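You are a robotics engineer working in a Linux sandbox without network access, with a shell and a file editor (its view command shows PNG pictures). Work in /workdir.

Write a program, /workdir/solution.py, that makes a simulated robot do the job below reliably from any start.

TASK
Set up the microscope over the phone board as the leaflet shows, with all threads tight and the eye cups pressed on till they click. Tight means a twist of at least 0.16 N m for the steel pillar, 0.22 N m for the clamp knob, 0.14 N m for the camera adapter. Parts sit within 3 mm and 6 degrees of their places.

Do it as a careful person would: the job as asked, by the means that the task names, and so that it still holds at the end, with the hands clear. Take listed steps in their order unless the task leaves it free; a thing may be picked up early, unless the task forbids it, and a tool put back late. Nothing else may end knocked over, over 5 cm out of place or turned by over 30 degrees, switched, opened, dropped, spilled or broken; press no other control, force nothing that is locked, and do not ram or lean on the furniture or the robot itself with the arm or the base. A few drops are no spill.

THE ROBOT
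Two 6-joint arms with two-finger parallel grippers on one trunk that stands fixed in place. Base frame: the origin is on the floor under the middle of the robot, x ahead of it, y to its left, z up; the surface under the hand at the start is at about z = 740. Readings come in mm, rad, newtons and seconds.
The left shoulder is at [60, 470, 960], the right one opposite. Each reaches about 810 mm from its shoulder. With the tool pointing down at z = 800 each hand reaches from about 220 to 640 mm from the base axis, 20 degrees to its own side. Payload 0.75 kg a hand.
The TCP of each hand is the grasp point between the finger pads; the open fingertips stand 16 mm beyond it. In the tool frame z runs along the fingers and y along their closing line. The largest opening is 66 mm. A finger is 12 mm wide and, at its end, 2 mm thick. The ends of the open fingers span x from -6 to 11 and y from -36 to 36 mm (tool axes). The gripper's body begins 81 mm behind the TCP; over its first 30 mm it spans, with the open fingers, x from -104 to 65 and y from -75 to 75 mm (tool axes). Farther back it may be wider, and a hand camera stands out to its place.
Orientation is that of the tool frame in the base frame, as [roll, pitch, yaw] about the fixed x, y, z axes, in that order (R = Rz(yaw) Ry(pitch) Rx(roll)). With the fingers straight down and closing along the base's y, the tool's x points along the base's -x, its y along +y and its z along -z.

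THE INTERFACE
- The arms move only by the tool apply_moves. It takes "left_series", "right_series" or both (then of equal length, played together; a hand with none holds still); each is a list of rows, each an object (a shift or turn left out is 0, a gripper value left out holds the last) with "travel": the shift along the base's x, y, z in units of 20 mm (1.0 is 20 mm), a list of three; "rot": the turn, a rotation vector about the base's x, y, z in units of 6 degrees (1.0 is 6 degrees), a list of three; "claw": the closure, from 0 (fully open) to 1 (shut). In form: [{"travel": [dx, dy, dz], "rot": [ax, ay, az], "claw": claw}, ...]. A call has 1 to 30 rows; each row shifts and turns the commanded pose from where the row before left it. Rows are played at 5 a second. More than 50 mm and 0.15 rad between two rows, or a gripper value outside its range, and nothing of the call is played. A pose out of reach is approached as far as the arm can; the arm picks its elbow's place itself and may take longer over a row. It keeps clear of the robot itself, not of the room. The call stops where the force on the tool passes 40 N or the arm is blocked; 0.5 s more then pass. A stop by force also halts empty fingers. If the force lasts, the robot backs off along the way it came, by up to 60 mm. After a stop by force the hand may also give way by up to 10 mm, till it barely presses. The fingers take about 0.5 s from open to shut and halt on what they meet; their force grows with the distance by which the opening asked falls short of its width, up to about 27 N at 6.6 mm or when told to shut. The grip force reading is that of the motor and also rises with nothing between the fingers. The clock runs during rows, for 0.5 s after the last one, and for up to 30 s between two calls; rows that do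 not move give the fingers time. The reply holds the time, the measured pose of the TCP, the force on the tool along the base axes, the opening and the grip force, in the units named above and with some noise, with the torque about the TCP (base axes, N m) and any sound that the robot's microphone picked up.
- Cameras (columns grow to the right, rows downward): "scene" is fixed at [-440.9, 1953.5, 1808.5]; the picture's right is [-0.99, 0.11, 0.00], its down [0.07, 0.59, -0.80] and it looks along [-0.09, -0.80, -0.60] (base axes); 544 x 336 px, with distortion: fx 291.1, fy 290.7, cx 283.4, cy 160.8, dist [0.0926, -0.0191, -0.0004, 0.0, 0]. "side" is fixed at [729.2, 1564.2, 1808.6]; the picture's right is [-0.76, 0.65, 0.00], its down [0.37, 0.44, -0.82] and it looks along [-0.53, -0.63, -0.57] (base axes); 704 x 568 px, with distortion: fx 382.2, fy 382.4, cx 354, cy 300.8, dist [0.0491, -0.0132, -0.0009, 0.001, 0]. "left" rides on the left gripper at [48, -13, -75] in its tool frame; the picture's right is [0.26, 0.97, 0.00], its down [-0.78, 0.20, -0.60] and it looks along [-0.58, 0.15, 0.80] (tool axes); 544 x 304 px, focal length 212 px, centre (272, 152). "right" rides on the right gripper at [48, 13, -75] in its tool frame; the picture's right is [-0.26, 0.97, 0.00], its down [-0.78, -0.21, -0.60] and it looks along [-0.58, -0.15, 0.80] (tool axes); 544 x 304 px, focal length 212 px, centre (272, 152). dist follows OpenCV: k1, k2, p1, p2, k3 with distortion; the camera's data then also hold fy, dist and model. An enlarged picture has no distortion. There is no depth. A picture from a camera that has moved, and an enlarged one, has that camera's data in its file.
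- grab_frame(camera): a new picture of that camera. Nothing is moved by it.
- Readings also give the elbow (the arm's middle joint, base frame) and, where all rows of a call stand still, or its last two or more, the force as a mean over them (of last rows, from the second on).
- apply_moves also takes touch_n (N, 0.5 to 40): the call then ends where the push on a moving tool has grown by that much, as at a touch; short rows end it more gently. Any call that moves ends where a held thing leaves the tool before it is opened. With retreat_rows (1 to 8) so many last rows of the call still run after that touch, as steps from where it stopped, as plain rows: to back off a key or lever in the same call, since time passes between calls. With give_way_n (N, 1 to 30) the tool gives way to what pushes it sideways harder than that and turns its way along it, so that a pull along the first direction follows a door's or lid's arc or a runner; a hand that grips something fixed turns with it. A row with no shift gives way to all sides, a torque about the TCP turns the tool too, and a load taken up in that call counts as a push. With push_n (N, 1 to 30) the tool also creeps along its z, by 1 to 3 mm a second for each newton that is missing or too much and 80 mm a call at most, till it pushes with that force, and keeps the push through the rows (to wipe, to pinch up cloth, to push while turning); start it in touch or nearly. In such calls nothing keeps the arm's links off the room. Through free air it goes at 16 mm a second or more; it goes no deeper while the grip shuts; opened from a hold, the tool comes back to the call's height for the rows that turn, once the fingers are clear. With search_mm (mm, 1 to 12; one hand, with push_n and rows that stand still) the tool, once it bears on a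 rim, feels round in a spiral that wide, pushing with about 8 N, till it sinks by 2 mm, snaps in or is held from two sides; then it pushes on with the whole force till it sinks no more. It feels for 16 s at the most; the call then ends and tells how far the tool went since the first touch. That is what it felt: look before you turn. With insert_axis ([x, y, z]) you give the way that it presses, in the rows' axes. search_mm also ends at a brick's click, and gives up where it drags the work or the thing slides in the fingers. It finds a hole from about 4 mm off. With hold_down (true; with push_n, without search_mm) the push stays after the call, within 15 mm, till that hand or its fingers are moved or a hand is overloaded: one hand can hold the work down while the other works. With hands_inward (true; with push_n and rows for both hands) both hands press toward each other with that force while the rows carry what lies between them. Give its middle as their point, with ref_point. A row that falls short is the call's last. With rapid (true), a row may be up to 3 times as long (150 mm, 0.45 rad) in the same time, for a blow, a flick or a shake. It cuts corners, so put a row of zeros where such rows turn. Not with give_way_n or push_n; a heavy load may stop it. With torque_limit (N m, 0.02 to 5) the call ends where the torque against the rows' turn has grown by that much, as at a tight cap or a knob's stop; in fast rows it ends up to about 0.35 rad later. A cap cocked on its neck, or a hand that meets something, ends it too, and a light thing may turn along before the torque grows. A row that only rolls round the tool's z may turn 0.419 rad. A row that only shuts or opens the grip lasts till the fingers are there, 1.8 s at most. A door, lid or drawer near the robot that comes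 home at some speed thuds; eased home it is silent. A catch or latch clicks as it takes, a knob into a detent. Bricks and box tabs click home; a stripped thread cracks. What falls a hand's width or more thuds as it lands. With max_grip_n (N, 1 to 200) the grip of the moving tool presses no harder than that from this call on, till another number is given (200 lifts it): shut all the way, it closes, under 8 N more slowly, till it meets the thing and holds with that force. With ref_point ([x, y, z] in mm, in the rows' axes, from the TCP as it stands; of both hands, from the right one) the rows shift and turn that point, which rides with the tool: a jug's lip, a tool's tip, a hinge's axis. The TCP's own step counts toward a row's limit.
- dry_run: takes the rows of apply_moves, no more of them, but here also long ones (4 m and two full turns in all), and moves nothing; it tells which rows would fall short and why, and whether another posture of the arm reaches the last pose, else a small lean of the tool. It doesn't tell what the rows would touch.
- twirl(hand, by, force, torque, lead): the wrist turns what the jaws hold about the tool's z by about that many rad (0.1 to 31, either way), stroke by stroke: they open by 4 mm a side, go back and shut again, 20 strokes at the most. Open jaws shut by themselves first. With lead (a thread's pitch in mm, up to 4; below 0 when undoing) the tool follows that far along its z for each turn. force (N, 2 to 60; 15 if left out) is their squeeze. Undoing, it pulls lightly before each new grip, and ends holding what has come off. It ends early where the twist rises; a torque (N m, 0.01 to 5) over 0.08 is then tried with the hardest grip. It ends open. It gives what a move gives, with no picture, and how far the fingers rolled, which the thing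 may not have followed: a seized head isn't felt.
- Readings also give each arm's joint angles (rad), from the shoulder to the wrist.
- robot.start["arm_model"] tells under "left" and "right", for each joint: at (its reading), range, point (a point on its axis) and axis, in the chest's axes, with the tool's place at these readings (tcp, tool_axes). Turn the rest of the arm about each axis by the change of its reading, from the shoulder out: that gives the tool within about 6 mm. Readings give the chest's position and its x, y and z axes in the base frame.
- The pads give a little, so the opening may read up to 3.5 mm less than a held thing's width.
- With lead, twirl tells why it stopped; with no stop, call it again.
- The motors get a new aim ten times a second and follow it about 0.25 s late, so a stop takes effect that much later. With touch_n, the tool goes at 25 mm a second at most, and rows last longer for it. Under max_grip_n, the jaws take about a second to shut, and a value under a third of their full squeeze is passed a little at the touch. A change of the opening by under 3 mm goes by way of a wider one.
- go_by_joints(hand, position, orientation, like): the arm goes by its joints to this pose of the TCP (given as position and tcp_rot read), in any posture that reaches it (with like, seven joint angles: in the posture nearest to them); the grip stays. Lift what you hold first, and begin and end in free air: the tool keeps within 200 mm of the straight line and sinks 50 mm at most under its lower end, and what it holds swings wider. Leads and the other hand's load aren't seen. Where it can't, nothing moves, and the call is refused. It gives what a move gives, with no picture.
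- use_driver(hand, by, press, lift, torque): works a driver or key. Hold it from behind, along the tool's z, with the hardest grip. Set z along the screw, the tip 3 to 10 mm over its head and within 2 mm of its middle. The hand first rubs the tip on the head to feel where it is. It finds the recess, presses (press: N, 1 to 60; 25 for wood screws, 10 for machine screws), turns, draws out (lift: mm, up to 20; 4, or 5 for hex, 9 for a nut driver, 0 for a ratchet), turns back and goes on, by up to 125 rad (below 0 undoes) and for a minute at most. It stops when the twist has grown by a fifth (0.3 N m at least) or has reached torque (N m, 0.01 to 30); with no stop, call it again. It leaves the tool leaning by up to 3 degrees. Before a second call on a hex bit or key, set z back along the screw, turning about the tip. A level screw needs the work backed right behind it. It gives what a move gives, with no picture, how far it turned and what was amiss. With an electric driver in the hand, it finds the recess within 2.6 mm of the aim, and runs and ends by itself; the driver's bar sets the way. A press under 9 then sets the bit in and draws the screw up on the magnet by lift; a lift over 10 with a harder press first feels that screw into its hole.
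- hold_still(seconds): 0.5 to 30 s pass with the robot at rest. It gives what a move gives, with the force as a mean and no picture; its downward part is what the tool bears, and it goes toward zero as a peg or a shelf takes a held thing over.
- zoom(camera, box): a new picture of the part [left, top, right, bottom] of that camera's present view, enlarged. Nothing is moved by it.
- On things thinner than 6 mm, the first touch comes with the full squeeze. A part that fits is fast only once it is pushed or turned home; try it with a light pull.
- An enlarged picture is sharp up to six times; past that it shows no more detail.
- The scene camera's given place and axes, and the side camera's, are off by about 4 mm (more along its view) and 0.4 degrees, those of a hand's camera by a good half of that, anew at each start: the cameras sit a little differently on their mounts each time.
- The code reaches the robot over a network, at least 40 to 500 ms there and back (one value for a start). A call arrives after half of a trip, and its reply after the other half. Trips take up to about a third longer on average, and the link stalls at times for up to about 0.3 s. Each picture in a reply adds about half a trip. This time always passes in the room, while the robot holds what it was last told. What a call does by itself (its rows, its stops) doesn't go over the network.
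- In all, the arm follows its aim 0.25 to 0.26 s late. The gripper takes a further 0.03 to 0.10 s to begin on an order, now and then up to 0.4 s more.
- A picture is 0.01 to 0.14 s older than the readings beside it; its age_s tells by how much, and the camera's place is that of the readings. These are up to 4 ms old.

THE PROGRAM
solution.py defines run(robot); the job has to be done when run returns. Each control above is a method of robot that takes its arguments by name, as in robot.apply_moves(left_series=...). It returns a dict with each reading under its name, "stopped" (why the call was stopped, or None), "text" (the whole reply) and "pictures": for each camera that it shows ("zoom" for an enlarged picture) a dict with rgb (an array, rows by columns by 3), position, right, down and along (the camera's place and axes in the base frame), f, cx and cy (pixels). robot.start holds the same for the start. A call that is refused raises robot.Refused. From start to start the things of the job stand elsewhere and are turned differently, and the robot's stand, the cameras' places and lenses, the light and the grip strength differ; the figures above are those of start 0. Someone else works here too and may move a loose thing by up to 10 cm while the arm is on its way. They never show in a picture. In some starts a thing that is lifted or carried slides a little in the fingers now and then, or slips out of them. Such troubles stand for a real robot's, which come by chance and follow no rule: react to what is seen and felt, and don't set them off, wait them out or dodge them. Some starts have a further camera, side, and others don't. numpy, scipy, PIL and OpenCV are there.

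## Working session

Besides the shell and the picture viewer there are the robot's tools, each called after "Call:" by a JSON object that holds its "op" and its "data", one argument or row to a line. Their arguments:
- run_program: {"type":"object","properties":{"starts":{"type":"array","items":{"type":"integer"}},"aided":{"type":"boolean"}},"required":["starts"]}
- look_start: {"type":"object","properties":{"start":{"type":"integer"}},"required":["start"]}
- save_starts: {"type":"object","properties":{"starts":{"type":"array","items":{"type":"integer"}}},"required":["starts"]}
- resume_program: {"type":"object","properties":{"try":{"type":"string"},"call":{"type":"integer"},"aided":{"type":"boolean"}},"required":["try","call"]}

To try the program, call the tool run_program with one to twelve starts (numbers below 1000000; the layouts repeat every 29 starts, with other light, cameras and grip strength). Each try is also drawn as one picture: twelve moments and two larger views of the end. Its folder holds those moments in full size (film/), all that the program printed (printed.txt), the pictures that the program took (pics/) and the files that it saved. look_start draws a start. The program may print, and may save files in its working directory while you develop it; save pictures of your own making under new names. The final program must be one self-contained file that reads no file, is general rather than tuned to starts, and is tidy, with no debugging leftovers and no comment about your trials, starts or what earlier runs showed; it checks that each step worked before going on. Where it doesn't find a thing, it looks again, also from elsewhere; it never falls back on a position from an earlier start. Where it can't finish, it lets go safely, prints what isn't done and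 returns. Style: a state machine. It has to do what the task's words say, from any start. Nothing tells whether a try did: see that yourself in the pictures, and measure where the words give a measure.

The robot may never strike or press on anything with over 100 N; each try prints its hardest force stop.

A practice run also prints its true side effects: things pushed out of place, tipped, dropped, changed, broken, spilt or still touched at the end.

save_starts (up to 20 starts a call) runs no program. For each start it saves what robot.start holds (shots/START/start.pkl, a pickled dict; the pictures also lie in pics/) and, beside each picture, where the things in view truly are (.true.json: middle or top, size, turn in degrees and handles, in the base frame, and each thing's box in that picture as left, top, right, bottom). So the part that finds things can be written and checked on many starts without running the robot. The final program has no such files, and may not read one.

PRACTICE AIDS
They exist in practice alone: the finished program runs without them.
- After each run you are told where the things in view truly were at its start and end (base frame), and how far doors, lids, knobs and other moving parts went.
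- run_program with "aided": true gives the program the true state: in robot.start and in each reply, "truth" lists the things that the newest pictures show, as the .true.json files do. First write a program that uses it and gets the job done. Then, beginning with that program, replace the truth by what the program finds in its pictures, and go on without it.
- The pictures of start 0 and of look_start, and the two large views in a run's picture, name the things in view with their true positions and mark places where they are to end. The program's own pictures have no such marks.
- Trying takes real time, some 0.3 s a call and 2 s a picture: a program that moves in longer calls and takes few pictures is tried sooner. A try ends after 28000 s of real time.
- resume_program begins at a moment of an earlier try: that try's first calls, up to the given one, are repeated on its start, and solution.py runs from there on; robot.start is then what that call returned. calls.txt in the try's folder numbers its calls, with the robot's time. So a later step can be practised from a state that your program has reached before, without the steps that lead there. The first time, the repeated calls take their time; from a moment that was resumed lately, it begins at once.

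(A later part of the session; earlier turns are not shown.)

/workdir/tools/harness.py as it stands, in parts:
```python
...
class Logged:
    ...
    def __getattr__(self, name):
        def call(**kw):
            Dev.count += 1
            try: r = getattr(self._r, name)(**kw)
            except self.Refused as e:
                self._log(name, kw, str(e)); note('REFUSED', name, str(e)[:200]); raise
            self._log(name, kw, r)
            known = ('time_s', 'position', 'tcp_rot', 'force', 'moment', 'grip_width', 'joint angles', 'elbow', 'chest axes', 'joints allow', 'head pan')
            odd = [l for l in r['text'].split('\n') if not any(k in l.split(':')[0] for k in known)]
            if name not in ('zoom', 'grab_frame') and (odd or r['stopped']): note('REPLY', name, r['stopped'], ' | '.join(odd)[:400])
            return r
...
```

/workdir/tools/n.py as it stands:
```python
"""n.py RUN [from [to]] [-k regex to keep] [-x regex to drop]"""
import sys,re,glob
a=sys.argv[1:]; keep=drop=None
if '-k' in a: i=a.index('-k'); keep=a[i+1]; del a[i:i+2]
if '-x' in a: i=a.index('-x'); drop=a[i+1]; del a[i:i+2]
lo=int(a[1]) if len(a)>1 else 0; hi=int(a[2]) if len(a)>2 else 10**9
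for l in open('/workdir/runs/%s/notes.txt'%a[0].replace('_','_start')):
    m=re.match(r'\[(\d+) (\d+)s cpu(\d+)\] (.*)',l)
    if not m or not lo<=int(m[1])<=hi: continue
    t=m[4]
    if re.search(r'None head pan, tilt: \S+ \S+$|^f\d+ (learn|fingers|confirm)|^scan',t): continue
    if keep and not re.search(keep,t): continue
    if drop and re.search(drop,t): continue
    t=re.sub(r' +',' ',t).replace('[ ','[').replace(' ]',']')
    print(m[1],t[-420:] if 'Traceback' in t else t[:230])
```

Call:
{"op": "run_program", "data": {
  "starts": [0,14,16,18],
  "aided": true
}}

```text
start 0: the program ran to its end; ended at 535 s after 333 calls; force stops 4, the hardest at 48 N; side effects: none; picture: runs/034_start0/film.png
truly, at the start (base frame, mm): stage mat middle [319.0, 42.0, 745.0], turned -136.0 degrees; phone board middle [395.0, 301.0, 754.0], turned -53.0 degrees; red collar middle [662.0, 104.0, 752.0], turned -96.0 degrees; focus arm middle [533.0, 160.0, 760.0], turned -79.0 degrees; brass washer middle [339.0, 136.0, 742.0], turned 10.0 degrees; microscope head middle [386.0, -227.0, 804.0], turned 97.0 degrees; eyepiece middle [463.0, -360.0, 765.0], turned -115.0 degrees; eyepiece middle [605.0, -320.0, 765.0], turned -155.0 degrees; blue camera middle [492.0, -520.0, 767.0], turned -161.0 degrees; spot lamp middle [694.0, -357.0, 753.0], turned 54.0 degrees; spot lamp middle [281.0, -260.0, 748.0], turned -39.0 degrees; steel pillar middle [677.0, 208.0, 826.0], turned -98.0 degrees; clamp knob middle [372.0, 195.0, 751.0], turned 15.0 degrees; eye cup middle [573.0, -416.0, 748.0], turned -81.0 degrees; eye cup middle [537.0, -212.0, 748.0], turned -26.0 degrees; camera adapter middle [352.0, -351.0, 757.0], turned 141.0 degrees
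truly, at the end (base frame, mm): stage mat middle [504.0, -65.0, 763.0], turned -90.0 degrees; phone board middle [504.0, -65.0, 768.0], turned -90.0 degrees; red collar middle [662.0, 104.0, 752.0], turned -96.0 degrees; focus arm middle [533.0, 160.0, 760.0], turned -79.0 degrees; brass washer middle [339.0, 136.0, 742.0], turned 10.0 degrees; microscope head middle [386.0, -227.0, 804.0], turned 97.0 degrees; eyepiece middle [463.0, -360.0, 765.0], turned -115.0 degrees; eyepiece middle [605.0, -320.0, 765.0], turned -155.0 degrees; blue camera middle [492.0, -520.0, 767.0], turned -161.0 degrees; spot lamp middle [694.0, -357.0, 753.0], turned 54.0 degrees; spot lamp middle [503.0, -126.0, 798.0], turned 92.0 degrees; steel pillar middle [677.0, 208.0, 826.0], turned -98.0 degrees; clamp knob middle [372.0, 195.0, 751.0], turned 15.0 degrees; eye cup middle [573.0, -416.0, 748.0], turned -81.0 degrees; eye cup middle [537.0, -212.0, 748.0], turned -26.0 degrees; camera adapter middle [352.0, -351.0, 757.0], turned 141.0 degrees
In the state 'take': the right arm was stopped: stopped in row 5 (right hand): the force on the tool passed its limit at 43 N (the readings are from after the stop); the commanded pose is now the measured one.
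In the state 'take': the right arm was stopped: stopped in row 1 (right hand): the force on the tool passed its limit at 42 N (the readings are from after the stop); the commanded pose is now the measured one.
In the state 'take': the right arm was stopped: stopped in row 5 (right hand): the force on the tool passed its limit at 48 N (the readings are from after the stop); the commanded pose is now the measured one.
In the state 'take': the right arm was stopped: stopped in row 5 (right hand): the force on the tool passed its limit at 48 N (the readings are from after the stop); the commanded pose is now the measured one.
In the state 'plan': no way was found to bring the spot lamp to its place.
In the state 'plan': no way was found to bring the spot lamp to its place.
In the state 'plan': no way was found to bring the spot lamp to its place.
In the state 'plan': no way was found to bring the spot lamp to its place.
In the state 'plan': no way was found to bring the spot lamp to its place.
In the state 'plan': no way was found to bring the spot lamp to its place.
In the state 'plan': no way was found to bring the spot lamp to its place.
In the state 'plan': no way was found to bring the spot lamp to its place.

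start 14: the program ran to its end; ended at 2277 s after 1166 calls; force stops 0; side effects: none; picture: runs/034_start14/film.png
truly, at the start (base frame, mm): stage mat middle [277.0, -97.0, 745.0], turned -30.0 degrees; phone board middle [280.0, 175.0, 754.0], turned -121.0 degrees; red collar middle [374.0, 92.0, 752.0], turned 10.0 degrees; focus arm middle [524.0, 232.0, 760.0], turned 0.0 degrees; brass washer middle [576.0, 116.0, 742.0], turned -130.0 degrees; microscope head middle [551.0, -623.0, 804.0], turned 51.0 degrees; eyepiece middle [526.0, -381.0, 765.0], turned 36.0 degrees; eyepiece middle [397.0, -438.0, 765.0], turned -95.0 degrees; blue camera middle [301.0, -387.0, 767.0], turned 144.0 degrees; spot lamp middle [256.0, -514.0, 748.0], turned 127.0 degrees; spot lamp middle [404.0, -326.0, 748.0], turned -150.0 degrees; steel pillar middle [521.0, -12.0, 826.0], turned -163.0 degrees; clamp knob middle [497.0, 100.0, 751.0], turned -24.0 degrees; eye cup middle [293.0, -286.0, 748.0], turned 36.0 degrees; eye cup middle [592.0, -503.0, 748.0], turned 72.0 degrees; camera adapter middle [476.0, -321.0, 757.0], turned 12.0 degrees
truly, at the end (base frame, mm): stage mat middle [451.0, -167.0, 763.0], turned 89.0 degrees; phone board middle [451.0, -167.0, 768.0], turned -92.0 degrees; red collar middle [541.0, -170.0, 865.0], turned -41.0 degrees; focus arm middle [490.0, -169.0, 898.0], turned -91.0 degrees; brass washer middle [541.0, -170.0, 920.0], turned -15.0 degrees; microscope head middle [440.0, -168.0, 915.0], turned -92.0 degrees; eyepiece middle [408.0, -136.0, 973.0], turned 96.0 degrees; eyepiece middle [406.0, -198.0, 973.0], turned -27.0 degrees; blue camera middle [463.0, -169.0, 1003.0], turned -113.0 degrees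; spot lamp middle [451.0, -229.0, 798.0], turned 89.0 degrees; spot lamp middle [453.0, -106.0, 798.0], turned -91.0 degrees; steel pillar middle [542.0, -169.0, 845.0], turned -84.0 degrees; clamp knob middle [542.0, -169.0, 934.0], turned -66.0 degrees; eye cup middle [391.0, -197.0, 995.0], turned 106.0 degrees; eye cup middle [393.0, -135.0, 995.0], turned 157.0 degrees; camera adapter middle [464.0, -169.0, 979.0], turned -5.0 degrees
In the state 'take': the red collar is not where it was.
In the state 'hover': the steel pillar is not where it was.
In the state 'hover': the steel pillar is not where it was.
In the state 'align': there is no free way for the right arm.
In the state 'align': there is no free way for the right arm.
In the state 'align': there is no free way for the right arm.

start 16: the program ran to its end; ended at 1004 s after 587 calls; force stops 0; side effects: none; picture: runs/034_start16/film.png
truly, at the start (base frame, mm): stage mat middle [269.0, 44.0, 745.0], turned -13.0 degrees; phone board middle [276.0, 255.0, 754.0], turned -121.0 degrees; red collar middle [684.0, 226.0, 752.0], turned -157.0 degrees; focus arm middle [427.0, 251.0, 760.0], turned -50.0 degrees; brass washer middle [274.0, -30.0, 742.0], turned -99.0 degrees; microscope head middle [535.0, -228.0, 804.0], turned -90.0 degrees; eyepiece middle [614.0, -245.0, 765.0], turned 134.0 degrees; eyepiece middle [267.0, -126.0, 765.0], turned 109.0 degrees; blue camera middle [420.0, -521.0, 767.0], turned -105.0 degrees; spot lamp middle [372.0, -311.0, 748.0], turned 44.0 degrees; spot lamp middle [540.0, -441.0, 751.0], turned -41.0 degrees; steel pillar middle [288.0, 139.0, 826.0], turned -50.0 degrees; clamp knob middle [361.0, 73.0, 751.0], turned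 2.0 degrees; eye cup middle [619.0, -329.0, 748.0], turned 49.0 degrees; eye cup middle [409.0, -217.0, 748.0], turned 169.0 degrees; camera adapter middle [307.0, -213.0, 757.0], turned -129.0 degrees
truly, at the end (base frame, mm): stage mat middle [452.0, -66.0, 763.0], turned -91.0 degrees; phone board middle [452.0, -65.0, 768.0], turned -91.0 degrees; red collar middle [542.0, -67.0, 866.0], turned 156.0 degrees; focus arm middle [429.0, -349.0, 760.0], turned 180.0 degrees; brass washer middle [274.0, -30.0, 742.0], turned -99.0 degrees; microscope head middle [596.0, -248.0, 782.0], turned -100.0 degrees; eyepiece middle [617.0, -142.0, 755.0], turned 108.0 degrees; eyepiece middle [267.0, -126.0, 765.0], turned 109.0 degrees; blue camera middle [420.0, -521.0, 767.0], turned -105.0 degrees; spot lamp middle [452.0, -127.0, 798.0], turned 90.0 degrees; spot lamp middle [453.0, -6.0, 798.0], turned -91.0 degrees; steel pillar middle [542.0, -67.0, 845.0], turned -20.0 degrees; clamp knob middle [342.0, 83.0, 751.0], turned -20.0 degrees; eye cup middle [617.0, -337.0, 748.0], turned 41.0 degrees; eye cup middle [409.0, -217.0, 748.0], turned 169.0 degrees; camera adapter middle [307.0, -213.0, 757.0], turned -129.0 degrees
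In the state 'hover': the steel pillar is not where it was.
In the state 'hover': the steel pillar is not where it was.
In the state 'hover': the steel pillar is not where it was.
In the state 'hover': the steel pillar is not where it was.
In the state 'hover': the steel pillar is not where it was.
In the state 'hover': the steel pillar is not where it was.
In the state 'hover': the focus arm sits badly in the hand.
In the state 'hover': the steel pillar is not where it was.

start 18: the program ran to its end; ended at 2071 s after 1177 calls; force stops 1, the hardest at 40 N; side effects: none; picture: runs/034_start18/film.png
truly, at the start (base frame, mm): stage mat middle [357.0, 54.0, 745.0], turned 114.0 degrees; phone board middle [255.0, 132.0, 754.0], turned -79.0 degrees; red collar middle [535.0, 219.0, 752.0], turned 1.0 degrees; focus arm middle [414.0, 249.0, 760.0], turned 84.0 degrees; brass washer middle [246.0, 216.0, 742.0], turned 1.0 degrees; microscope head middle [556.0, -285.0, 804.0], turned -60.0 degrees; eyepiece middle [275.0, -528.0, 765.0], turned -126.0 degrees; eyepiece middle [458.0, -281.0, 765.0], turned 180.0 degrees; blue camera middle [246.0, -403.0, 767.0], turned -84.0 degrees; spot lamp middle [384.0, -530.0, 748.0], turned -79.0 degrees; spot lamp middle [655.0, -450.0, 748.0], turned -140.0 degrees; steel pillar middle [279.0, -91.0, 826.0], turned 110.0 degrees; clamp knob middle [322.0, 338.0, 751.0], turned 11.0 degrees; eye cup middle [263.0, -21.0, 748.0], turned 9.0 degrees; eye cup middle [260.0, -260.0, 748.0], turned 50.0 degrees; camera adapter middle [233.0, -333.0, 757.0], turned 97.0 degrees
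truly, at the end (base frame, mm): stage mat middle [452.0, -116.0, 763.0], turned 89.0 degrees; phone board middle [452.0, -116.0, 768.0], turned -91.0 degrees; red collar middle [542.0, -117.0, 865.0], turned -151.0 degrees; focus arm middle [491.0, -116.0, 898.0], turned -90.0 degrees; brass washer middle [543.0, -117.0, 920.0], turned 28.0 degrees; microscope head middle [441.0, -116.0, 914.0], turned -90.0 degrees; eyepiece middle [408.0, -147.0, 973.0], turned -120.0 degrees; eyepiece middle [408.0, -85.0, 973.0], turned 76.0 degrees; blue camera middle [464.0, -116.0, 1003.0], turned 156.0 degrees; spot lamp middle [453.0, -55.0, 798.0], turned -91.0 degrees; spot lamp middle [452.0, -177.0, 798.0], turned 89.0 degrees; steel pillar middle [543.0, -117.0, 845.0], turned 78.0 degrees; clamp knob middle [543.0, -117.0, 934.0], turned 136.0 degrees; eye cup middle [392.0, -147.0, 995.0], turned 109.0 degrees; eye cup middle [392.0, -85.0, 995.0], turned -9.0 degrees; camera adapter middle [464.0, -115.0, 979.0], turned 37.0 degrees
In the state 'take': the right arm was stopped: stopped in row 1 (right hand): the force on the tool passed its limit at 40 N (the readings are from after the stop); the commanded pose is now the measured one.
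In the state 'hover': the spot lamp sits badly in the hand.
In the state 'take': the focus arm is not where it was.
In the state 'align': there is no free way for the right arm.
```

```bash
cd /workdir; python3 tools/n.py 034_0 -x 'piece|feed|STATE|close|scan' | cut -c1-220 | tail -75
```

```text
276 REPLY go_by_joints None stops so far: 4, the hardest at 48 N
277 f079 hand spot lamp 1 0 0.84 [-0.06 -0.05 0.01 0.22 0.2 0.15] open 12.50
278 REPLY apply_moves None stops so far: 4, the hardest at 48 N
279 REPLY apply_moves None stops so far: 4, the hardest at 48 N
280 REPLY apply_moves None stops so far: 4, the hardest at 48 N
281 REPLY apply_moves None stops so far: 4, the hardest at 48 N
282 f080 table spot lamp 0.84 [0.06 -4.07 -0.34 -2.7 -0.38 2.33]
282 plan spot lamp right tilt -70 hold 17 total 22.81 pick 2.65 put 2.12 stop 8 [359.37 -121.35 745.2]
283 REPLY apply_moves None stops so far: 4, the hardest at 48 N
284 REPLY go_by_joints None stops so far: 4, the hardest at 48 N
285 f081 table spot lamp 0.85 [-0.28 2.31 0.43 1.29 0.54 -0.71]
286 REPLY apply_moves None stops so far: 4, the hardest at 48 N
287 REPLY apply_moves None stops so far: 4, the hardest at 48 N
288 REPLY apply_moves None stops so far: 4, the hardest at 48 N
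289 REPLY apply_moves None stops so far: 4, the hardest at 48 N
290 REPLY apply_moves None stops so far: 4, the hardest at 48 N
291 REPLY apply_moves None stops so far: 4, the hardest at 48 N
291 lifted lag [-1.14 -2.31 1.87 1.72 -2.85 -4.14] [-1.1 -0.6 -3.6]
292 f082 hand spot lamp 1 0 0.84 [0.42 0.55 0.02 -0.02 -0.57 0.1] open 12.70
292 sights [0 0 0 0 0 0 0]
293 REPLY apply_moves None stops so far: 4, the hardest at 48 N
294 REPLY go_by_joints None stops so far: 4, the hardest at 48 N
295 f083 hand spot lamp 1 0 0.85 [-0.1 -0.07 -0.06 0.11 0.27 0.01] open 12.70
296 REPLY apply_moves None stops so far: 4, the hardest at 48 N
297 REPLY apply_moves None stops so far: 4, the hardest at 48 N
298 REPLY apply_moves None stops so far: 4, the hardest at 48 N
299 REPLY apply_moves None stops so far: 4, the hardest at 48 N
300 f084 table spot lamp 0.87 [0.06 -0.49 0.07 0. -0.03 0.35]
300 plan spot lamp right tilt 70 hold 45 total 11.91 pick 8.16 put 2.76 stop 0 [505.98 -124.41 758.]
301 REPLY apply_moves None stops so far: 4, the hardest at 48 N
302 REPLY go_by_joints None stops so far: 4, the hardest at 48 N
303 f085 table spot lamp 0.85 [0.46 1.34 -0.22 1.62 -0.87 0.1]
304 REPLY apply_moves None stops so far: 4, the hardest at 48 N
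305 REPLY apply_moves None stops so far: 4, the hardest at 48 N
306 REPLY apply_moves None stops so far: 4, the hardest at 48 N
307 REPLY apply_moves None stops so far: 4, the hardest at 48 N
308 REPLY apply_moves None stops so far: 4, the hardest at 48 N
309 REPLY apply_moves None stops so far: 4, the hardest at 48 N
310 REPLY apply_moves None stops so far: 4, the hardest at 48 N
311 REPLY apply_moves None stops so far: 4, the hardest at 48 N
312 REPLY apply_moves None stops so far: 4, the hardest at 48 N
312 lifted lag [0.57 -5.47 3.48 -0.59 5.71 -7.34] [1.4 3.5 -2.1]
313 f086 hand spot lamp 1 0 0.87 [0.38 -0.1 1.12 -0.65 -0.09 0.09] open 12.80
313 sights [7.18 16.72 0. 23.91 25.49 0. 41.79]
314 REPLY apply_moves None stops so far: 4, the hardest at 48 N
315 REPLY go_by_joints None stops so far: 4, the hardest at 48 N
316 f087 hand spot lamp 1 0 0.86 [0.23 0.78 -0.05 0.55 -0.08 0.27] open 12.80
316 f088 stand base 0.86 0.86 of 45 arm [0.24 -0.42 0.9 0.02 -0.25 -0.08] play [-0.01 -0.01 0.03 0.01 -0.06 -0.] swivel []
317 REPLY apply_moves None stops so far: 4, the hardest at 48 N
318 REPLY go_by_joints None stops so far: 4, the hardest at 48 N
319 REPLY apply_moves None stops so far: 4, the hardest at 48 N
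320 REPLY apply_moves None stops so far: 4, the hardest at 48 N
321 REPLY apply_moves None stops so far: 4, the hardest at 48 N
322 REPLY apply_moves None stops so far: 4, the hardest at 48 N
323 REPLY apply_moves None stops so far: 4, the hardest at 48 N
323 try 0 [0. 0.] [-0.45 0.45 18.78]
324 REPLY apply_moves None stops so far: 4, the hardest at 48 N
325 REPLY apply_moves None stops so far: 4, the hardest at 48 N
326 REPLY apply_moves None stops so far: 4, the hardest at 48 N
327 REPLY apply_moves None stops so far: 4, the hardest at 48 N
328 REPLY apply_moves None stops so far: 4, the hardest at 48 N
329 REPLY apply_moves None stops so far: 4, the hardest at 48 N
330 REPLY apply_moves None stops so far: 4, the hardest at 48 N
331 f089 stand spot lamp 0.85 0.89 of 66 arm [0.04 -0.05 0.51 -0.45 0.08 -0.09] play [-0.57 -0.1 0.7 1.15 0.04 0.98] swivel []
331 CHECK spot lamp [-0.57 -0.1 0.7 1.15 0.04 0.98] [([503.0, -126.0, 798.0], 92.0, 0, [758.0, 839.0])]
331 TROUBLE plan no way was found to bring the spot lamp to its place
331 TROUBLE plan no way was found to bring the spot lamp to its place
331 TROUBLE plan no way was found to bring the spot lamp to its place
331 TROUBLE plan no way was found to bring the spot lamp to its place
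331 TROUBLE plan no way was found to bring the spot lamp to its place
331 TROUBLE plan no way was found to bring the spot lamp to its place
331 TROUBLE plan no way was found to bring the spot lamp to its place
331 TROUBLE plan no way was found to bring the spot lamp to its place
332 REPLY apply_moves None stops so far: 4, the hardest at 48 N
333 REPLY go_by_joints None stops so far: 4, the hardest at 48 N
```

```bash
cd /workdir; python3 tools/n.py 034_16 -x 'piece|feed|STATE|close|scan' | cut -c1-200 | tail -90
```

```text
451 f105 hand focus arm 3 0 0.52 [1.74 0.04 -1.57 0.33 -6.35 0.18] open 34.40
451 f106 hand focus arm 3 18 0.53 [1.8 0.04 -1.58 0.32 -6.46 0.25] open 34.40
451 f107 hand focus arm 3 -18 0.52 [1.72 0.04 -1.58 0.33 -6.33 0.21] open 34.40
451 f108 hand focus arm 3 40 0.52 [1.81 0.04 -1.58 0.33 -6.49 0.27] open 34.40
451 f109 hand focus arm 3 -40 0.13 [-9.77 -0.23 -1.38 -0.79 38.89 0.56] open 34.40
451 f110 hand focus arm 3 65 0.22 [23.39 0.78 9.17 1.71 -65.16 -0.41] open 34.40
451 f111 hand focus arm 3 -65 0.23 [-22. -0.08 13.27 -2.87 78.57 -1.47] open 34.40
457 f112 table focus arm 0.84 [0.11 -0.12 -0.11 0.11 -0.23 -13.58]
457 plan focus arm right tilt 32 hold 21 total 1.23 pick 0.48 put 0.53 stop 0 [550.34 -64.04 878.3]
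462 f113 table focus arm 0.81 [-0.11 -0.89 -0.16 0.04 0.18 0.25]
468 lifted lag [0.37 -9. -0.81 -1.15 0.17 2.13] [2.9 4.8 -6.3]
469 f114 hand focus arm 1 0 0.89 [0.1 0.01 0.85 1.49 -3.6 2.65] open 34.70
469 sights [0. 0. 0. 0. 0. 0. 0.]
472 f115 hand focus arm 1 0 0.87 [-0.06 0.06 -0.03 0.1 -0.07 0.04] open 34.70
472 f116 stand steel pillar 0.00 0.00 of 0 arm [-0. 0. -0. 0. 0. 0.] play [0. 0. 0. 0. 0. -0.] swivel []
472 f117 stand steel pillar 0.00 0.00 of 0 arm [-0. 0. -0. 0. 0. 0.] play [0. 0. 0. 0. 0. -0.] swivel []
472 TROUBLE hover the steel pillar is not where it was
476 f118 stand base 0.89 0.86 of 42 arm [0.04 -0.01 0.71 0.02 -0.02 -0.01] play [-0.09 -0.41 0.04 -0. -0. -0.16] swivel []
476 f119 stand base 0.89 0.86 of 42 arm [0.05 0.04 0.71 0.02 -0.02 -0.] play [-0. -0.01 0.04 -0. -0. -0.] swivel []
476 sights [0. 0. 0. 0. 0. 0.88 0.]
479 f120 hand focus arm 1 0 0.85 [0.09 0.04 -0.03 0.02 -0.06 0.02] open 34.70
479 f121 stand steel pillar 0.21 0.21 of 5 arm [0.36 0.1 0.24 0.02 -0.02 -0.04] play [0.01 0. 0.01 -0. 0.01 -0.] swivel []
479 f122 stand steel pillar 0.21 0.21 of 5 arm [0.36 0.1 0.24 0.02 -0.02 -0.04] play [0.01 0. 0.01 -0. 0.01 -0.] swivel []
479 TROUBLE hover the steel pillar is not where it was
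482 f123 stand base 0.86 0.86 of 49 arm [0.13 0.03 0.72 0. -0.04 0.01] play [0.25 0.13 0.04 -0. 0. 0.14] swivel []
482 f124 stand base 0.86 0.86 of 49 arm [0.11 0.01 0.72 0. -0.04 0.] play [0.01 0. 0.04 -0. 0. 0.] swivel []
482 sights [0 0 0 0 0 0 0]
486 f125 hand focus arm 1 0 0.87 [0.01 -0.05 0.02 -0.08 -0.21 0.03] open 34.70
491 f126 table focus arm 0.90 [-0.34 -0.23 -0.35 -0.11 0.1 0.19]
491 plan focus arm right tilt 32 hold 21 total 6.98 pick 0.24 put 6.53 stop 0 [550.52 -64.37 878.3]
494 f127 table focus arm 0.88 [0.25 -0.15 0.11 -0.03 -0.02 -0.03]
501 lifted lag [0.18 -7.87 -1.02 1.2 -6.36 -6.52] [1.5 0.8 -6.2]
502 f128 hand focus arm 1 0 0.91 [0.02 -0.15 0.47 1.07 -2.75 1.83] open 34.60
502 sights [0. 0. 0. 0. 0. 0. 0.]
505 f129 hand focus arm 1 0 0.87 [-0.05 0.09 -0.08 0.08 -0.01 0.04] open 34.80
505 f130 stand steel pillar 0.00 0.00 of 0 arm [0. 0. -0. 0. 0. -0.] play [0. 0. 0. 0. 0. 0.] swivel []
505 f131 stand steel pillar 0.00 0.00 of 0 arm [0. 0. -0. 0. 0. -0.] play [0. 0. 0. 0. 0. 0.] swivel []
505 TROUBLE hover the steel pillar is not where it was
509 f132 stand base 0.83 0.78 of 71 arm [0.04 -0.32 0.79 -0.13 -0.02 0.01] play [0.01 -0. 0.05 -0.02 0. 0.08] swivel []
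509 f133 stand base 0.83 0.78 of 71 arm [0.04 -0.33 0.79 -0.13 -0.02 0.] play [0. -0. 0.05 -0.02 0. 0.] swivel []
509 sights [0. 0. 0. 0. 0. 0. 0.]
512 f134 hand focus arm 1 0 0.87 [0.01 -0. 0.08 0.03 -0.26 -0.02] open 34.80
512 f135 stand steel pillar 0.00 0.00 of 0 arm [-0. 0. -0. 0. 0. -0.] play [0. 0. 0. 0. 0. 0.] swivel []
512 f136 stand steel pillar 0.00 0.00 of 0 arm [-0. 0. -0. 0. 0. -0.] play [0. 0. 0. 0. 0. 0.] swivel []
512 TROUBLE hover the steel pillar is not where it was
515 f137 stand base 0.81 0.81 of 52 arm [-0.26 -0.47 0.8 -0.15 0.09 -0.] play [-0.08 -0.16 0.04 -0.01 0.01 -0.02] swivel []
515 f138 stand base 0.81 0.81 of 52 arm [-0.25 -0.46 0.8 -0.15 0.09 -0.] play [-0. -0. 0.04 -0.01 0.01 -0.] swivel []
515 sights [0 0 0 0 0 0 0]
518 f139 hand focus arm 1 0 0.85 [2.3 0.57 -1.04 1.73 -8.03 -2.09] open 34.70
524 f140 table focus arm 0.91 [-0.19 -0.29 -0.09 -0. -0. 0.08]
524 plan focus arm right tilt 32 hold 21 total 12.98 pick 0.24 put 12.53 stop 0 [550.45 -64.46 878.3]
527 f141 table focus arm 0.88 [0.27 -0.22 0.41 -0.19 -0.05 0.01]
533 lifted lag [0.23 -5.83 2.12 -1.45 -1.74 -3.07] [4.1 0.3 -5.9]
534 f142 hand focus arm 1 0 0.89 [-0.74 -0.03 0.23 1.28 0.31 1.77] open 34.90
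534 sights [0. 0. 0. 0. 0. 0. 0.]
537 f143 hand focus arm 1 0 0.88 [0. 0.11 -0.1 0.16 -0.02 0.09] open 34.90
537 f144 stand steel pillar 0.00 0.00 of 0 arm [-0. 0. 0. 0. 0. -0.] play [-0. -0. 0. 0. 0. -0.] swivel []
537 f145 stand steel pillar 0.00 0.00 of 0 arm [-0. 0. 0. 0. 0. -0.] play [-0. -0. 0. 0. 0. -0.] swivel []
537 TROUBLE hover the steel pillar is not where it was
541 f146 stand base 0.86 0.85 of 52 arm [0.05 -0.16 0.3 -0.01 -0.03 -0.02] play [-0.17 -0.81 0.02 0. -0. -0.07] swivel []
541 f147 stand base 0.86 0.85 of 52 arm [0.08 -0.07 0.29 -0. -0.03 -0.] play [-0. -0.02 0.02 0. -0. -0.] swivel []
541 sights [0. 0. 0. 0. 0. 0. 0.]
544 f148 hand focus arm 1 0 0.22 [0.46 -0.04 4.1 -0.61 1.09 -0.] open 34.50
544 f149 hand focus arm 3 0 0.30 [-3.88 -1.25 -2.22 2.43 -10.72 0.35] open 34.50
544 f150 hand focus arm 3 18 0.25 [-2.67 -0.21 6.53 -4.3 19.83 -1.26] open 34.50
544 f151 hand focus arm 3 -18 0.40 [5.41 1.06 -5.89 6.96 -33.99 0.67] open 34.50
544 f152 hand focus arm 3 40 0.23 [-17.88 -4.15 10.27 -8. 34.01 -0.3] open 34.50
544 f153 hand focus arm 3 -40 0.85 [18.43 4.46 10.09 15.23 -64.41 -0.57] open 34.50
544 f154 stand steel pillar 0.35 0.35 of 2 arm [0.17 0.74 -0.01 0.02 -0.01 0.02] play [0.01 0.03 -0. -0.02 0. 0.] swivel []
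544 f155 stand steel pillar 0.35 0.35 of 2 arm [0.17 0.74 -0.01 0.02 -0.01 0.02] play [0.01 0.03 -0. -0.02 0. 0.] swivel []
544 TROUBLE hover the steel pillar is not where it was
547 f156 stand base 0.84 0.81 of 95 arm [-0.03 -0.11 0.51 -0.1 0.03 0.01] play [0.27 0.95 0.03 -0.01 0.01 -0.03] swivel []
547 f157 stand base 0.84 0.82 of 95 arm [-0.06 -0.23 0.51 -0.1 0.03 0.] play [0.01 0.02 0.03 -0.01 0.01 -0.] swivel []
547 sights [0 0 0 0 0 0 0]
551 f158 hand focus arm 1 0 0.87 [-0.92 -0.34 0.24 -1.13 3.55 0.1] open 34.50
551 TROUBLE hover the focus arm sits badly in the hand
555 f159 stand base 0.79 0.74 of 67 arm [-0.7 -0.27 0.55 -0.09 0.2 0.] play [0.39 0.33 0.04 -0.01 0.02 0.13] swivel []
555 f160 stand base 0.79 0.74 of 67 arm [-0.75 -0.31 0.54 -0.09 0.21 0.] play [0.01 0.01 0.04 -0.01 0.02 0.] swivel []
555 sights [0 0 0 0 0 0 0]
559 f161 hand focus arm 1 0 0.91 [-0.63 -0.34 -0.09 -0.7 1.73 -0.33] open 34.50
564 f162 table focus arm 0.87 [-0.8 -0.12 -0.45 -0.03 0.32 0.03]
564 plan focus arm right tilt 32 hold 21 total 19.01 pick 0.26 put 18.54 stop 0 [551. -63.89 878.3]
567 f163 table focus arm 0.90 [0.66 -0.14 0.08 0.1 -0.09 0.35]
574 lifted lag [0.49 -3.21 1.66 -5.87 0.31 -2.29] [1.1 0.6 -6.2]
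575 f164 hand focus arm 1 0 0.90 [0.26 -0.17 0.68 1.23 -4.94 1.71] open 35.10
575 sights [0. 0. 0. 0. 0. 2.78 0.]
578 f165 hand focus arm 1 0 0.82 [-0.07 0.04 -0.04 0.04 -0.03 0.01] open 35.10
578 f166 stand steel pillar 0.31 0.31 of 8 arm [0.46 0.49 0.49 0.05 -0.02 -0.03] play [0.01 0.01 0.03 -0.01 0.01 0.] swivel []
578 f167 stand steel pillar 0.31 0.31 of 8 arm [0.46 0.49 0.49 0.05 -0.02 -0.03] play [0.01 0.01 0.03 -0.01 0.01 0.] swivel []
578 TROUBLE hover the steel pillar is not where it was
```

```bash
cd /workdir; sed -i "s/known = ('time_s',/known = ('stops so far', 'time_s',/" tools/harness.py; python3 tools/n.py 034_0 -x 'piece|feed|STATE|close|scan|REPLY apply_moves None|REPLY go_by_joints None' | cut -c1-200 | sed -n '18,200p' | head -75
```

```text
102 found camera adapter [359.3 -347.39 740.2] 415.33 0.78
102 blocks [[-200, -822, 1200, -619], [576, 464, 702, 518]]
102 plan stage mat right tilt 12 hold 4 total 6.17 pick 2.80 put 3.14 stop 0 [505.59 -58.81 758.]
105 f041 table stage mat 0.90 [0.07 0.8 -1.35 0. 0.14 -0.14]
110 lifted lag [0.09 -2.84 -1.19 1.7 -5.71 -4.35] [-0.8 0.3 -3.1]
111 f042 hand stage mat 1 0 0.89 [0.02 -0.31 0.27 -0.24 -0.43 -0.18] open 54.70
111 sights [87.3 85.53 0. 125.86 105.58 0. 119.86]
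114 f043 hand stage mat 1 0 0.88 [0.02 -0.14 -0.08 0.08 -0.22 -0.04] open 54.70
114 f044 stand base 0.89 0.89 of 93 arm [-0.17 0.55 -0.04 -0.18 -0.18 -0.19] play [-0.01 0.03 -0.01 -0.05 -0.05 -0.] swivel []
121 try 0 [0. 0.] [2.2 0.86 8.51]
123 f045 hand stage mat 1 0 0.88 [-0.01 0.06 -0.02 0.05 -0.03 -0.02] open 54.70
123 f046 stand base 0.86 0.86 of 83 arm [0.06 -0.51 0.3 -0.11 -0.15 0.01] play [-0. -0.02 0.02 -0.02 -0.04 0.] swivel []
123  lay [0.79 0.96 1.98] [-5.3 -5.2 5.8]
126 f047 hand stage mat 1 0 0.88 [0.02 -0. 0.01 0. 0.01 -0.] open 54.70
126 f048 stand base 0.87 0.87 of 93 arm [-0.23 -0.24 -0.31 -0.12 -0.14 0.09] play [-0.01 -0.01 -0.02 -0.03 -0.04 0.] swivel []
131 try 1 [-0. 0.] [0.91 0.2 7.44]
133 f049 hand stage mat 1 0 0.87 [-0.03 -0.26 0.08 0.3 0.03 -0.01] open 54.70
133 f050 stand base 0.85 0.85 of 90 arm [0.28 0.35 0.18 -0.21 -0.21 -0.15] play [0.01 0.02 0.01 -0.06 -0.05 -0.] swivel []
133  lay [0.06 -0.89 -0.03] [-4.9 -5.4 5.]
136 f051 stand stage mat 0.87 0.89 of 118 arm [-0.23 -0.25 -0.32 -0.14 -0.2 0.08] play [0.17 -0.27 0.06 0.08 -0.04 0.06] swivel []
136 CHECK stage mat [0.17 -0.27 0.06 0.08 -0.04 0.06] [([503.0, -65.0, 763.0], -90.0, 0, [758.0, 767.0])]
136 plan phone board left tilt 0 hold 11 total 17.22 pick 1.39 put 2.87 stop 3 [294. -4. 740.]
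141 f052 table phone board 0.93 [0.44 -1.29 0.41 0.09 0.01 0.45]
147 lifted lag [0.11 5.31 -0.42 -2.21 6.64 -1.95] [3.5 -1.9 -2.]
148 f053 hand phone board 1 0 0.87 [0.13 -0.28 0.16 0.07 0.57 -0.08] open 24.80
148 sights [0 0 0 0 0 0 0]
151 f054 hand phone board 1 0 0.87 [-0.02 0.05 0.12 0.24 0.14 0.04] open 24.80
156 f055 table phone board 0.90 [0.48 -0.18 -0.88 -0.32 0.02 0.25]
156 plan phone board right tilt 12 hold 4 total 7.31 pick 2.65 put 4.43 stop 0 [505.03 -58.64 766.]
161 f056 table phone board 0.90 [-1.68 -0.12 -1.35 -0.19 0.04 -0.26]
170 lifted lag [-0.4 -0.55 -2. -0.43 5.66 11.66] [2.7 3.2 -2.9]
171 f057 hand phone board 1 0 0.93 [0.23 0.21 -0.07 0.56 -0.34 -0.02] open 24.80
171 sights [48.61 31.67 0. 45.69 21.45 0. 48.86]
174 f058 hand phone board 1 0 0.94 [-0.2 -0.54 0.58 -0.3 -0.23 -0.16] open 24.80
174 f059 stand stage mat 0.89 0.89 of 84 arm [0.14 -0.35 0.15 -0.02 -0.11 0.04] play [0.03 -0.14 0.01 0. -0.01 -0.01] swivel []
179 try 0 [0. 0.] [-0.51 -0.07 3.48]
181 f060 hand phone board 1 0 0.96 [-0.02 0.08 -0.03 -0.41 -0.2 -0.11] open 24.80
181 f061 stand stage mat 0.90 0.88 of 103 arm [0.32 -0.43 0.21 0.01 -0.06 -0.] play [0.05 0.01 0.05 0.01 -0.01 0.02] swivel []
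181  lay [0.8 1.01 0.62] [-2.7 -2. 2.4]
184 f062 hand phone board 1 0 0.94 [0.01 -0.01 -0.09 0.58 -0.01 -0.] open 24.80
184 f063 stand stage mat 0.90 0.88 of 84 arm [-0.1 0.19 0.08 -0.07 -0.1 -0.03] play [-0.26 -0.06 0.01 -0. -0.01 0.08] swivel []
187 try 1 [-0. 0.] [-0.29 0.01 3.92]
189 f064 hand phone board 1 0 0.91 [0.03 0.12 -0.06 -0.46 -0.23 -0.14] open 24.80
189 f065 stand stage mat 0.88 0.87 of 102 arm [0.21 -0.14 0.24 -0.13 -0.08 -0.05] play [0.03 0.01 -0.02 -0.05 -0.01 0.03] swivel []
189  lay [0.23 0.51 -0.06] [-3.8 -2.4 1.6]
192 f066 stand phone board 0.89 0.90 of 130 arm [0.14 0.49 0.03 -0.05 -0.18 0.08] play [0.47 -0.03 0.31 -1.13 -0.24 0.22] swivel []
192 CHECK phone board [0.47 -0.03 0.31 -1.13 -0.24 0.22] [([504.0, -65.0, 768.0], -90.0, 0, [766.0, 771.0])]
192 plan spot lamp right tilt -55 hold 8 total 7.24 pick 4.44 put 1.58 stop 0 [505.98 -124.41 758.]
195 f067 table spot lamp 0.83 [1.11 0.63 0.84 0.16 0.15 0.73]
197 REPLY apply_moves stopped in row 5 (right hand): the force on the tool passed its limit at 43 N (the readings are from after the stop); the commanded pose is now the measured one stops so far: 1, 
197 TROUBLE take the right arm was stopped: stopped in row 5 (right hand): the force on the tool passed its limit at 43 N (the readings are from after the stop); the commanded pose is now the measured
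211 found spot lamp [307.96 -222.03 742.8] 1800.62 0.81
211 plan spot lamp right tilt 70 hold 45 total 18.40 pick 14.64 put 2.76 stop 0 [505.98 -124.41 758.]
214 f070 table spot lamp 0.72 [-1.01 -0.78 1.62 -1.49 0.92 -1.72]
217 REPLY apply_moves stopped in row 1 (right hand): the force on the tool passed its limit at 42 N (the readings are from after the stop); the commanded pose is now the measured one stops so far: 2, 
217 TROUBLE take the right arm was stopped: stopped in row 1 (right hand): the force on the tool passed its limit at 42 N (the readings are from after the stop); the commanded pose is now the measured
227 found spot lamp [307.86 -224.62 744.74] 669.72 0.85
227 plan spot lamp right tilt -55 hold 8 total 19.12 pick 16.33 put 1.58 stop 0 [505.98 -124.41 758.]
230 f072 table spot lamp 0.83 [-0.34 2.45 0.1 0.27 0.11 2.48]
232 REPLY apply_moves stopped in row 5 (right hand): the force on the tool passed its limit at 48 N (the readings are from after the stop); the commanded pose is now the measured one stops so far: 3, 
232 TROUBLE take the right arm was stopped: stopped in row 5 (right hand): the force on the tool passed its limit at 48 N (the readings are from after the stop); the commanded pose is now the measured
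242 found spot lamp [306.94 -224.11 745.03] 1365.59 0.84
242 plan spot lamp right tilt -55 hold 8 total 24.25 pick 21.46 put 1.58 stop 0 [505.98 -124.41 758.]
245 f074 table spot lamp 0.83 [0.47 2.24 -0.05 0.06 -0.16 2.17]
247 REPLY apply_moves stopped in row 5 (right hand): the force on the tool passed its limit at 48 N (the readings are from after the stop); the commanded pose is now the measured one stops so far: 4, 
247 TROUBLE take the right arm was stopped: stopped in row 5 (right hand): the force on the tool passed its limit at 48 N (the readings are from after the stop); the commanded pose is now the measured
261 found spot lamp [307.12 -223. 741.89] 2001.74 0.84
261 plan spot lamp right tilt -90 hold 20 total 26.36 pick 4.58 put 2.97 stop 36 [311.2 -21.08 745.2]
264 f077 table spot lamp 0.87 [1.36 2.11 0.96 -0.04 -0.86 3.08]
273 lifted lag [2.16 0.04 -1.17 7.33 5.88 -10.19] [1.4 0.9 -2.9]
274 f078 hand spot lamp 1 0 0.87 [-0.85 2.05 0.14 1.49 1.07 0.1] open 12.50
274 sights [0 0 0 0 0 0 0]
277 f079 hand spot lamp 1 0 0.84 [-0.06 -0.05 0.01 0.22 0.2 0.15] open 12.50
282 f080 table spot lamp 0.84 [0.06 -4.07 -0.34 -2.7 -0.38 2.33]
282 plan spot lamp right tilt -70 hold 17 total 22.81 pick 2.65 put 2.12 stop 8 [359.37 -121.35 745.2]
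```

```bash
cd /workdir; python3 tools/n.py 034_16 100 452 -x 'piece|feed|STATE|close|scan|height|stand steel pillar 0\.[6-9]' | cut -c1-170 | tail -85
```

```text
124 f051 stand stage mat 0.91 0.91 of 118 arm [0.19 0.46 1.06 -0.02 0.09 0.01] play [0.22 0.7 0.44 0.71 0.26 -0.09] swivel []
124 CHECK stage mat [0.22 0.7 0.44 0.71 0.26 -0.09] [([453.0, -64.0, 764.0], -90.0, 1, [758.0, 769.0])]
124 plan phone board left tilt 32 hold 14 total 11.56 pick 1.62 put 8.01 stop 0 [461.3 -62.44 766.]
129 f052 table phone board 0.93 [-0.02 -0.75 -0.46 0.39 0.03 -0.9]
138 lifted lag [-0.65 2.03 3.98 -8.51 -2.03 7.42] [1.2 -0.7 -3.9]
139 f053 hand phone board 1 0 0.91 [0.06 0.07 0.55 -0.02 1.01 0.35] open 24.70
139 sights [53.88 26.04 52.2 42.89 13.27 59.94 0.]
142 f054 hand phone board 1 0 0.92 [0.04 -0.01 -0.15 -0.08 -0.03 -0.05] open 24.70
142 f055 stand stage mat 0.87 0.89 of 78 arm [-0.66 0.96 1.39 0.38 0.03 0.31] play [0.28 -0.07 0.25 0.15 -0.07 -0.45] swivel []
145 try 0 [0. 0.] [-0.25 -0.12 2.32]
147 f056 hand phone board 1 0 0.93 [-0.02 0.1 0.04 0.08 0. 0.03] open 24.70
147 f057 stand stage mat 0.90 0.84 of 98 arm [-0.01 0.17 0.89 -0.12 -0.25 0.09] play [-0.24 0.28 -0.04 -0.13 -0.06 0.19] swivel []
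147  lay [0.03 -1.48 0.72] [-4.8 6.1 2.]
150 f058 hand phone board 1 0 0.94 [0.02 -0.12 -0.04 -0.1 -0.01 -0.03] open 24.60
150 f059 stand stage mat 0.88 0.85 of 88 arm [0.14 0.09 0.39 -0.04 -0.03 0.01] play [-0.04 0.1 0.08 -0. -0.09 0.01] swivel []
153 try 1 [-0. 0.] [0.38 0.13 4.59]
155 f060 hand phone board 1 0 0.88 [-0.05 0.31 0.16 0.15 0.14 0.09] open 24.40
155 f061 stand stage mat 0.91 0.83 of 95 arm [0.09 -0.11 0.9 -0.18 -0.23 0.] play [0.01 -0.1 -0.05 -0.11 -0.05 -0.02] swivel []
155  lay [0.74 0.23 0.98] [-3. 2.4 2.1]
158 f062 stand phone board 0.90 0.85 of 133 arm [-0.12 -0.04 0.66 0.08 -0.02 -0.1] play [-0.06 -0.46 -0.43 0.31 -0.11 0.18] swivel []
158 CHECK phone board [-0.06 -0.46 -0.43 0.31 -0.11 0.18] [([452.0, -64.0, 768.0], -90.0, 0, [766.0, 771.0])]
158 plan spot lamp right tilt 70 hold 50 total 5.68 pick 2.36 put 2.33 stop 0 [460.97 -128.55 758.]
163 f063 table spot lamp 0.87 [-0.67 0.1 -0.65 0.73 -0.08 0.96]
172 lifted lag [-0.44 -1.39 -5.9 -0.58 4.55 1.94] [1.1 -0.6 -2.6]
173 f064 hand spot lamp 1 0 0.87 [0.88 1.09 0.67 0.26 -1.23 0.27] open 12.70
173 sights [9.19 12.75 0. 14.84 19.3 0. 35.59]
176 f065 hand spot lamp 1 0 0.85 [-0.45 -0.59 0.38 -1.07 0.74 0.34] open 12.90
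176 f066 stand base 0.88 0.88 of 66 arm [-0.12 -1.2 0.84 -0.09 0.04 -0.04] play [-0. -0.04 0.05 -0. 0.02 0.] swivel []
181 try 0 [0. 0.] [-0.08 -0.07 18.03]
189 f067 stand spot lamp 0.78 0.86 of 63 arm [-0.29 0.21 0.85 -0.05 0.15 -0.05] play [-0.6 -0.11 0.93 0.24 0.52 -0.43] swivel []
189 CHECK spot lamp [-0.6 -0.11 0.93 0.24 0.52 -0.43] [([540.0, -441.0, 751.0], -41.0, 81, [735.0, 768.0])]
189 plan spot lamp right tilt -55 hold 8 total 23.22 pick 5.01 put 5.66 stop 73 [459.98 2.62 758.]
193 f068 table spot lamp 0.73 [-2.77 3.9 0.63 -0.33 0.02 1.35]
198 lifted lag [-0.01 -0.58 -0.49 -0.77 0.38 7.68] [2.5 -0.4 -3.]
199 f069 hand spot lamp 1 0 0.79 [1.18 0.53 -0.32 0.49 -1.77 0.88] open 13.00
199 sights [65.84 64.83 0. 70.45 55.08 0. 99.77]
203 f070 hand spot lamp 1 0 0.82 [0.1 0.1 -0.05 0.14 -0.06 0.77] open 13.00
203 f071 stand base 0.86 0.86 of 52 arm [1.02 -0.45 0.76 -0.01 -0.16 -0.11] play [0.03 -0.02 0.04 0.01 -0.02 -0.] swivel []
206 try 0 [0. 0.] [-0.45 -0.22 18.83]
216 f072 stand spot lamp 0.85 0.89 of 77 arm [-0.2 -0.05 0.87 -0.06 0.06 -0.04] play [-0.04 0.45 0.9 0.72 0.02 0.33] swivel []
216 CHECK spot lamp [-0.04 0.45 0.9 0.72 0.02 0.33] [([448.0, 1.0, 798.0], -179.0, 0, [758.0, 839.0])]
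216 plan spot lamp left tilt -55 hold 49 total 4.33 pick 0.35 put 2.46 stop 0 [460.73 2.31 758.]
221 f073 stand spot lamp 0.80 0.84 of 92 arm [0.38 -0.81 0.47 0.21 -0.05 0.04] play [-0.27 0.71 0.53 0.59 0.81 1.32] swivel []
228 lifted lag [0.73 -2.79 -2.09 -7.78 -1.22 5.18] [2.6 -2.3 -2.5]
229 f074 hand spot lamp 1 0 0.78 [-0.02 -0.79 0.18 -0.07 0.25 0.14] open 12.80
229 sights [121.85 100.91 125. 74.99 94.1 106.63 0.]
233 f075 hand spot lamp 1 0 0.77 [-0.06 -0.14 -0.09 -0.04 0.03 0.2] open 12.80
233 f076 stand base 0.90 0.89 of 167 arm [-0.95 -0.23 0.81 -0.06 -0.08 0.] play [-0.04 -0.01 0.04 -0. -0.03 0.] swivel []
236 try 0 [0. 0.] [0.55 -0. 17.09]
246 f077 stand spot lamp 0.80 0.88 of 85 arm [0.02 0.02 0.77 0.03 -0.15 -0.08] play [-0.17 1. 0.52 0.49 0.51 0.32] swivel []
246 CHECK spot lamp [-0.17 1. 0.52 0.49 0.51 0.32] [([453.0, -4.0, 798.0], -91.0, 0, [758.0, 839.0])]
246 plan steel pillar right tilt 33 hold 0 total 3.07 pick 0.07 put 2.77 stop 0 [549.9 -62.65 758.]
252 f078 table steel pillar 0.76 [1.94 -0.22 0.16 -0.1 0.12 0.]
258 lifted lag [-0.77 2.05 -2.6 7.22 7.39 -12.12] [0.5 0.9 -7.7]
259 f079 hand steel pillar 1 0 0.87 [-0.88 0.01 0.79 0.17 -0.33 -0.] open 27.30
259 sights [59.98 68.31 0. 69.87 67.29 0. 61.09]
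262 f080 hand steel pillar 1 0 0.85 [-0.13 0.07 -0.22 -0. -0.11 -0.] open 27.40
262 f081 stand base 0.79 0.81 of 57 arm [0.86 0.26 0.57 0.02 -0.05 -0.06] play [0.03 0. 0.04 0. -0.01 -0.] swivel []
265 try 0 [0. 0.] [0.47 -0.77 18.33]
269 sweep -110.00 5.00
406 f094 stand base 0.82 0.82 of 191 arm [0.23 0.03 0.59 0.03 -0.1 -0.01] play [-0.42 -0.38 0.03 0. -0.01 -0.08] swivel []
406 f095 stand base 0.82 0.82 of 191 arm [0.25 0.08 0.57 0.03 -0.11 -0.] play [-0.02 -0. 0.02 0. -0.01 -0.] swivel []
406 CHECK steel pillar [-0.02 -0.25 0.69 -0.14 0.4 -0.] [([542.0, -67.0, 845.0], -20.0, 0, [758.0, 931.0])]
406 plan red collar left tilt 55 hold 7 total 5.89 pick 2.22 put 2.76 stop 0 [550.52 -65.06 853.3]
411 f097 table red collar 0.96 [-0.92 0.37 0.23 -0.04 0.08 0.]
419 lifted lag [-0.42 -6.93 0.54 -3.48 2.81 7.4] [5.1 -3.2 -4.2]
420 f098 hand red collar 1 0 0.91 [-0.26 0.07 0.8 -0.2 -0.18 0.] open 34.20
420 sights [38.46 34.07 48.65 35.22 34.97 0. 28.33]
423 f099 hand red collar 1 0 0.87 [-0.01 -0.01 0.82 0.4 -3.18 -0.] open 34.20
426 try 0 [0. 0.] [0.08 -0.53 66.55]
437 f101 stand red collar 0.88 0.85 of 70 arm [-0.12 0.45 0.13 -0.07 0.03 0.03] play [0.05 0.14 0.79 0.01 0.08 0.] swivel []
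437 CHECK red collar [0.05 0.14 0.79 0.01 0.08 0.] [([542.0, -67.0, 866.0], 156.0, 0, [853.0, 878.0])]
437 plan focus arm left tilt 0 hold 30 total 7.02 pick 0.27 put 0.31 stop 3 [276. 138.58 740.]
440 f102 table focus arm 0.85 [-0.25 0.06 0.24 -0.06 -0.19 -0.12]
447 lifted lag [-0.27 -3.1 0.62 0.41 -4.34 -0.04] [0.5 -0.4 -5.]
448 f103 hand focus arm 1 0 0.82 [3.83 -0.06 0.42 -0.05 -11.52 -1.25] open 35.70
448 sights [0 0 0 0 0 0 0]
451 f104 hand focus arm 1 0 0.52 [1.63 0.08 -1.42 0.34 -5.94 0.03] open 34.40
451 f105 hand focus arm 3 0 0.52 [1.74 0.04 -1.57 0.33 -6.35 0.18] open 34.40
451 f106 hand focus arm 3 18 0.53 [1.8 0.04 -1.58 0.32 -6.46 0.25] open 34.40
451 f107 hand focus arm 3 -18 0.52 [1.72 0.04 -1.58 0.33 -6.33 0.21] open 34.40
451 f108 hand focus arm 3 40 0.52 [1.81 0.04 -1.58 0.33 -6.49 0.27] open 34.40
451 f109 hand focus arm 3 -40 0.13 [-9.77 -0.23 -1.38 -0.79 38.89 0.56] open 34.40
451 f110 hand focus arm 3 65 0.22 [23.39 0.78 9.17 1.71 -65.16 -0.41] open 34.40
451 f111 hand focus arm 3 -65 0.23 [-22. -0.08 13.27 -2.87 78.57 -1.47] open 34.40
```

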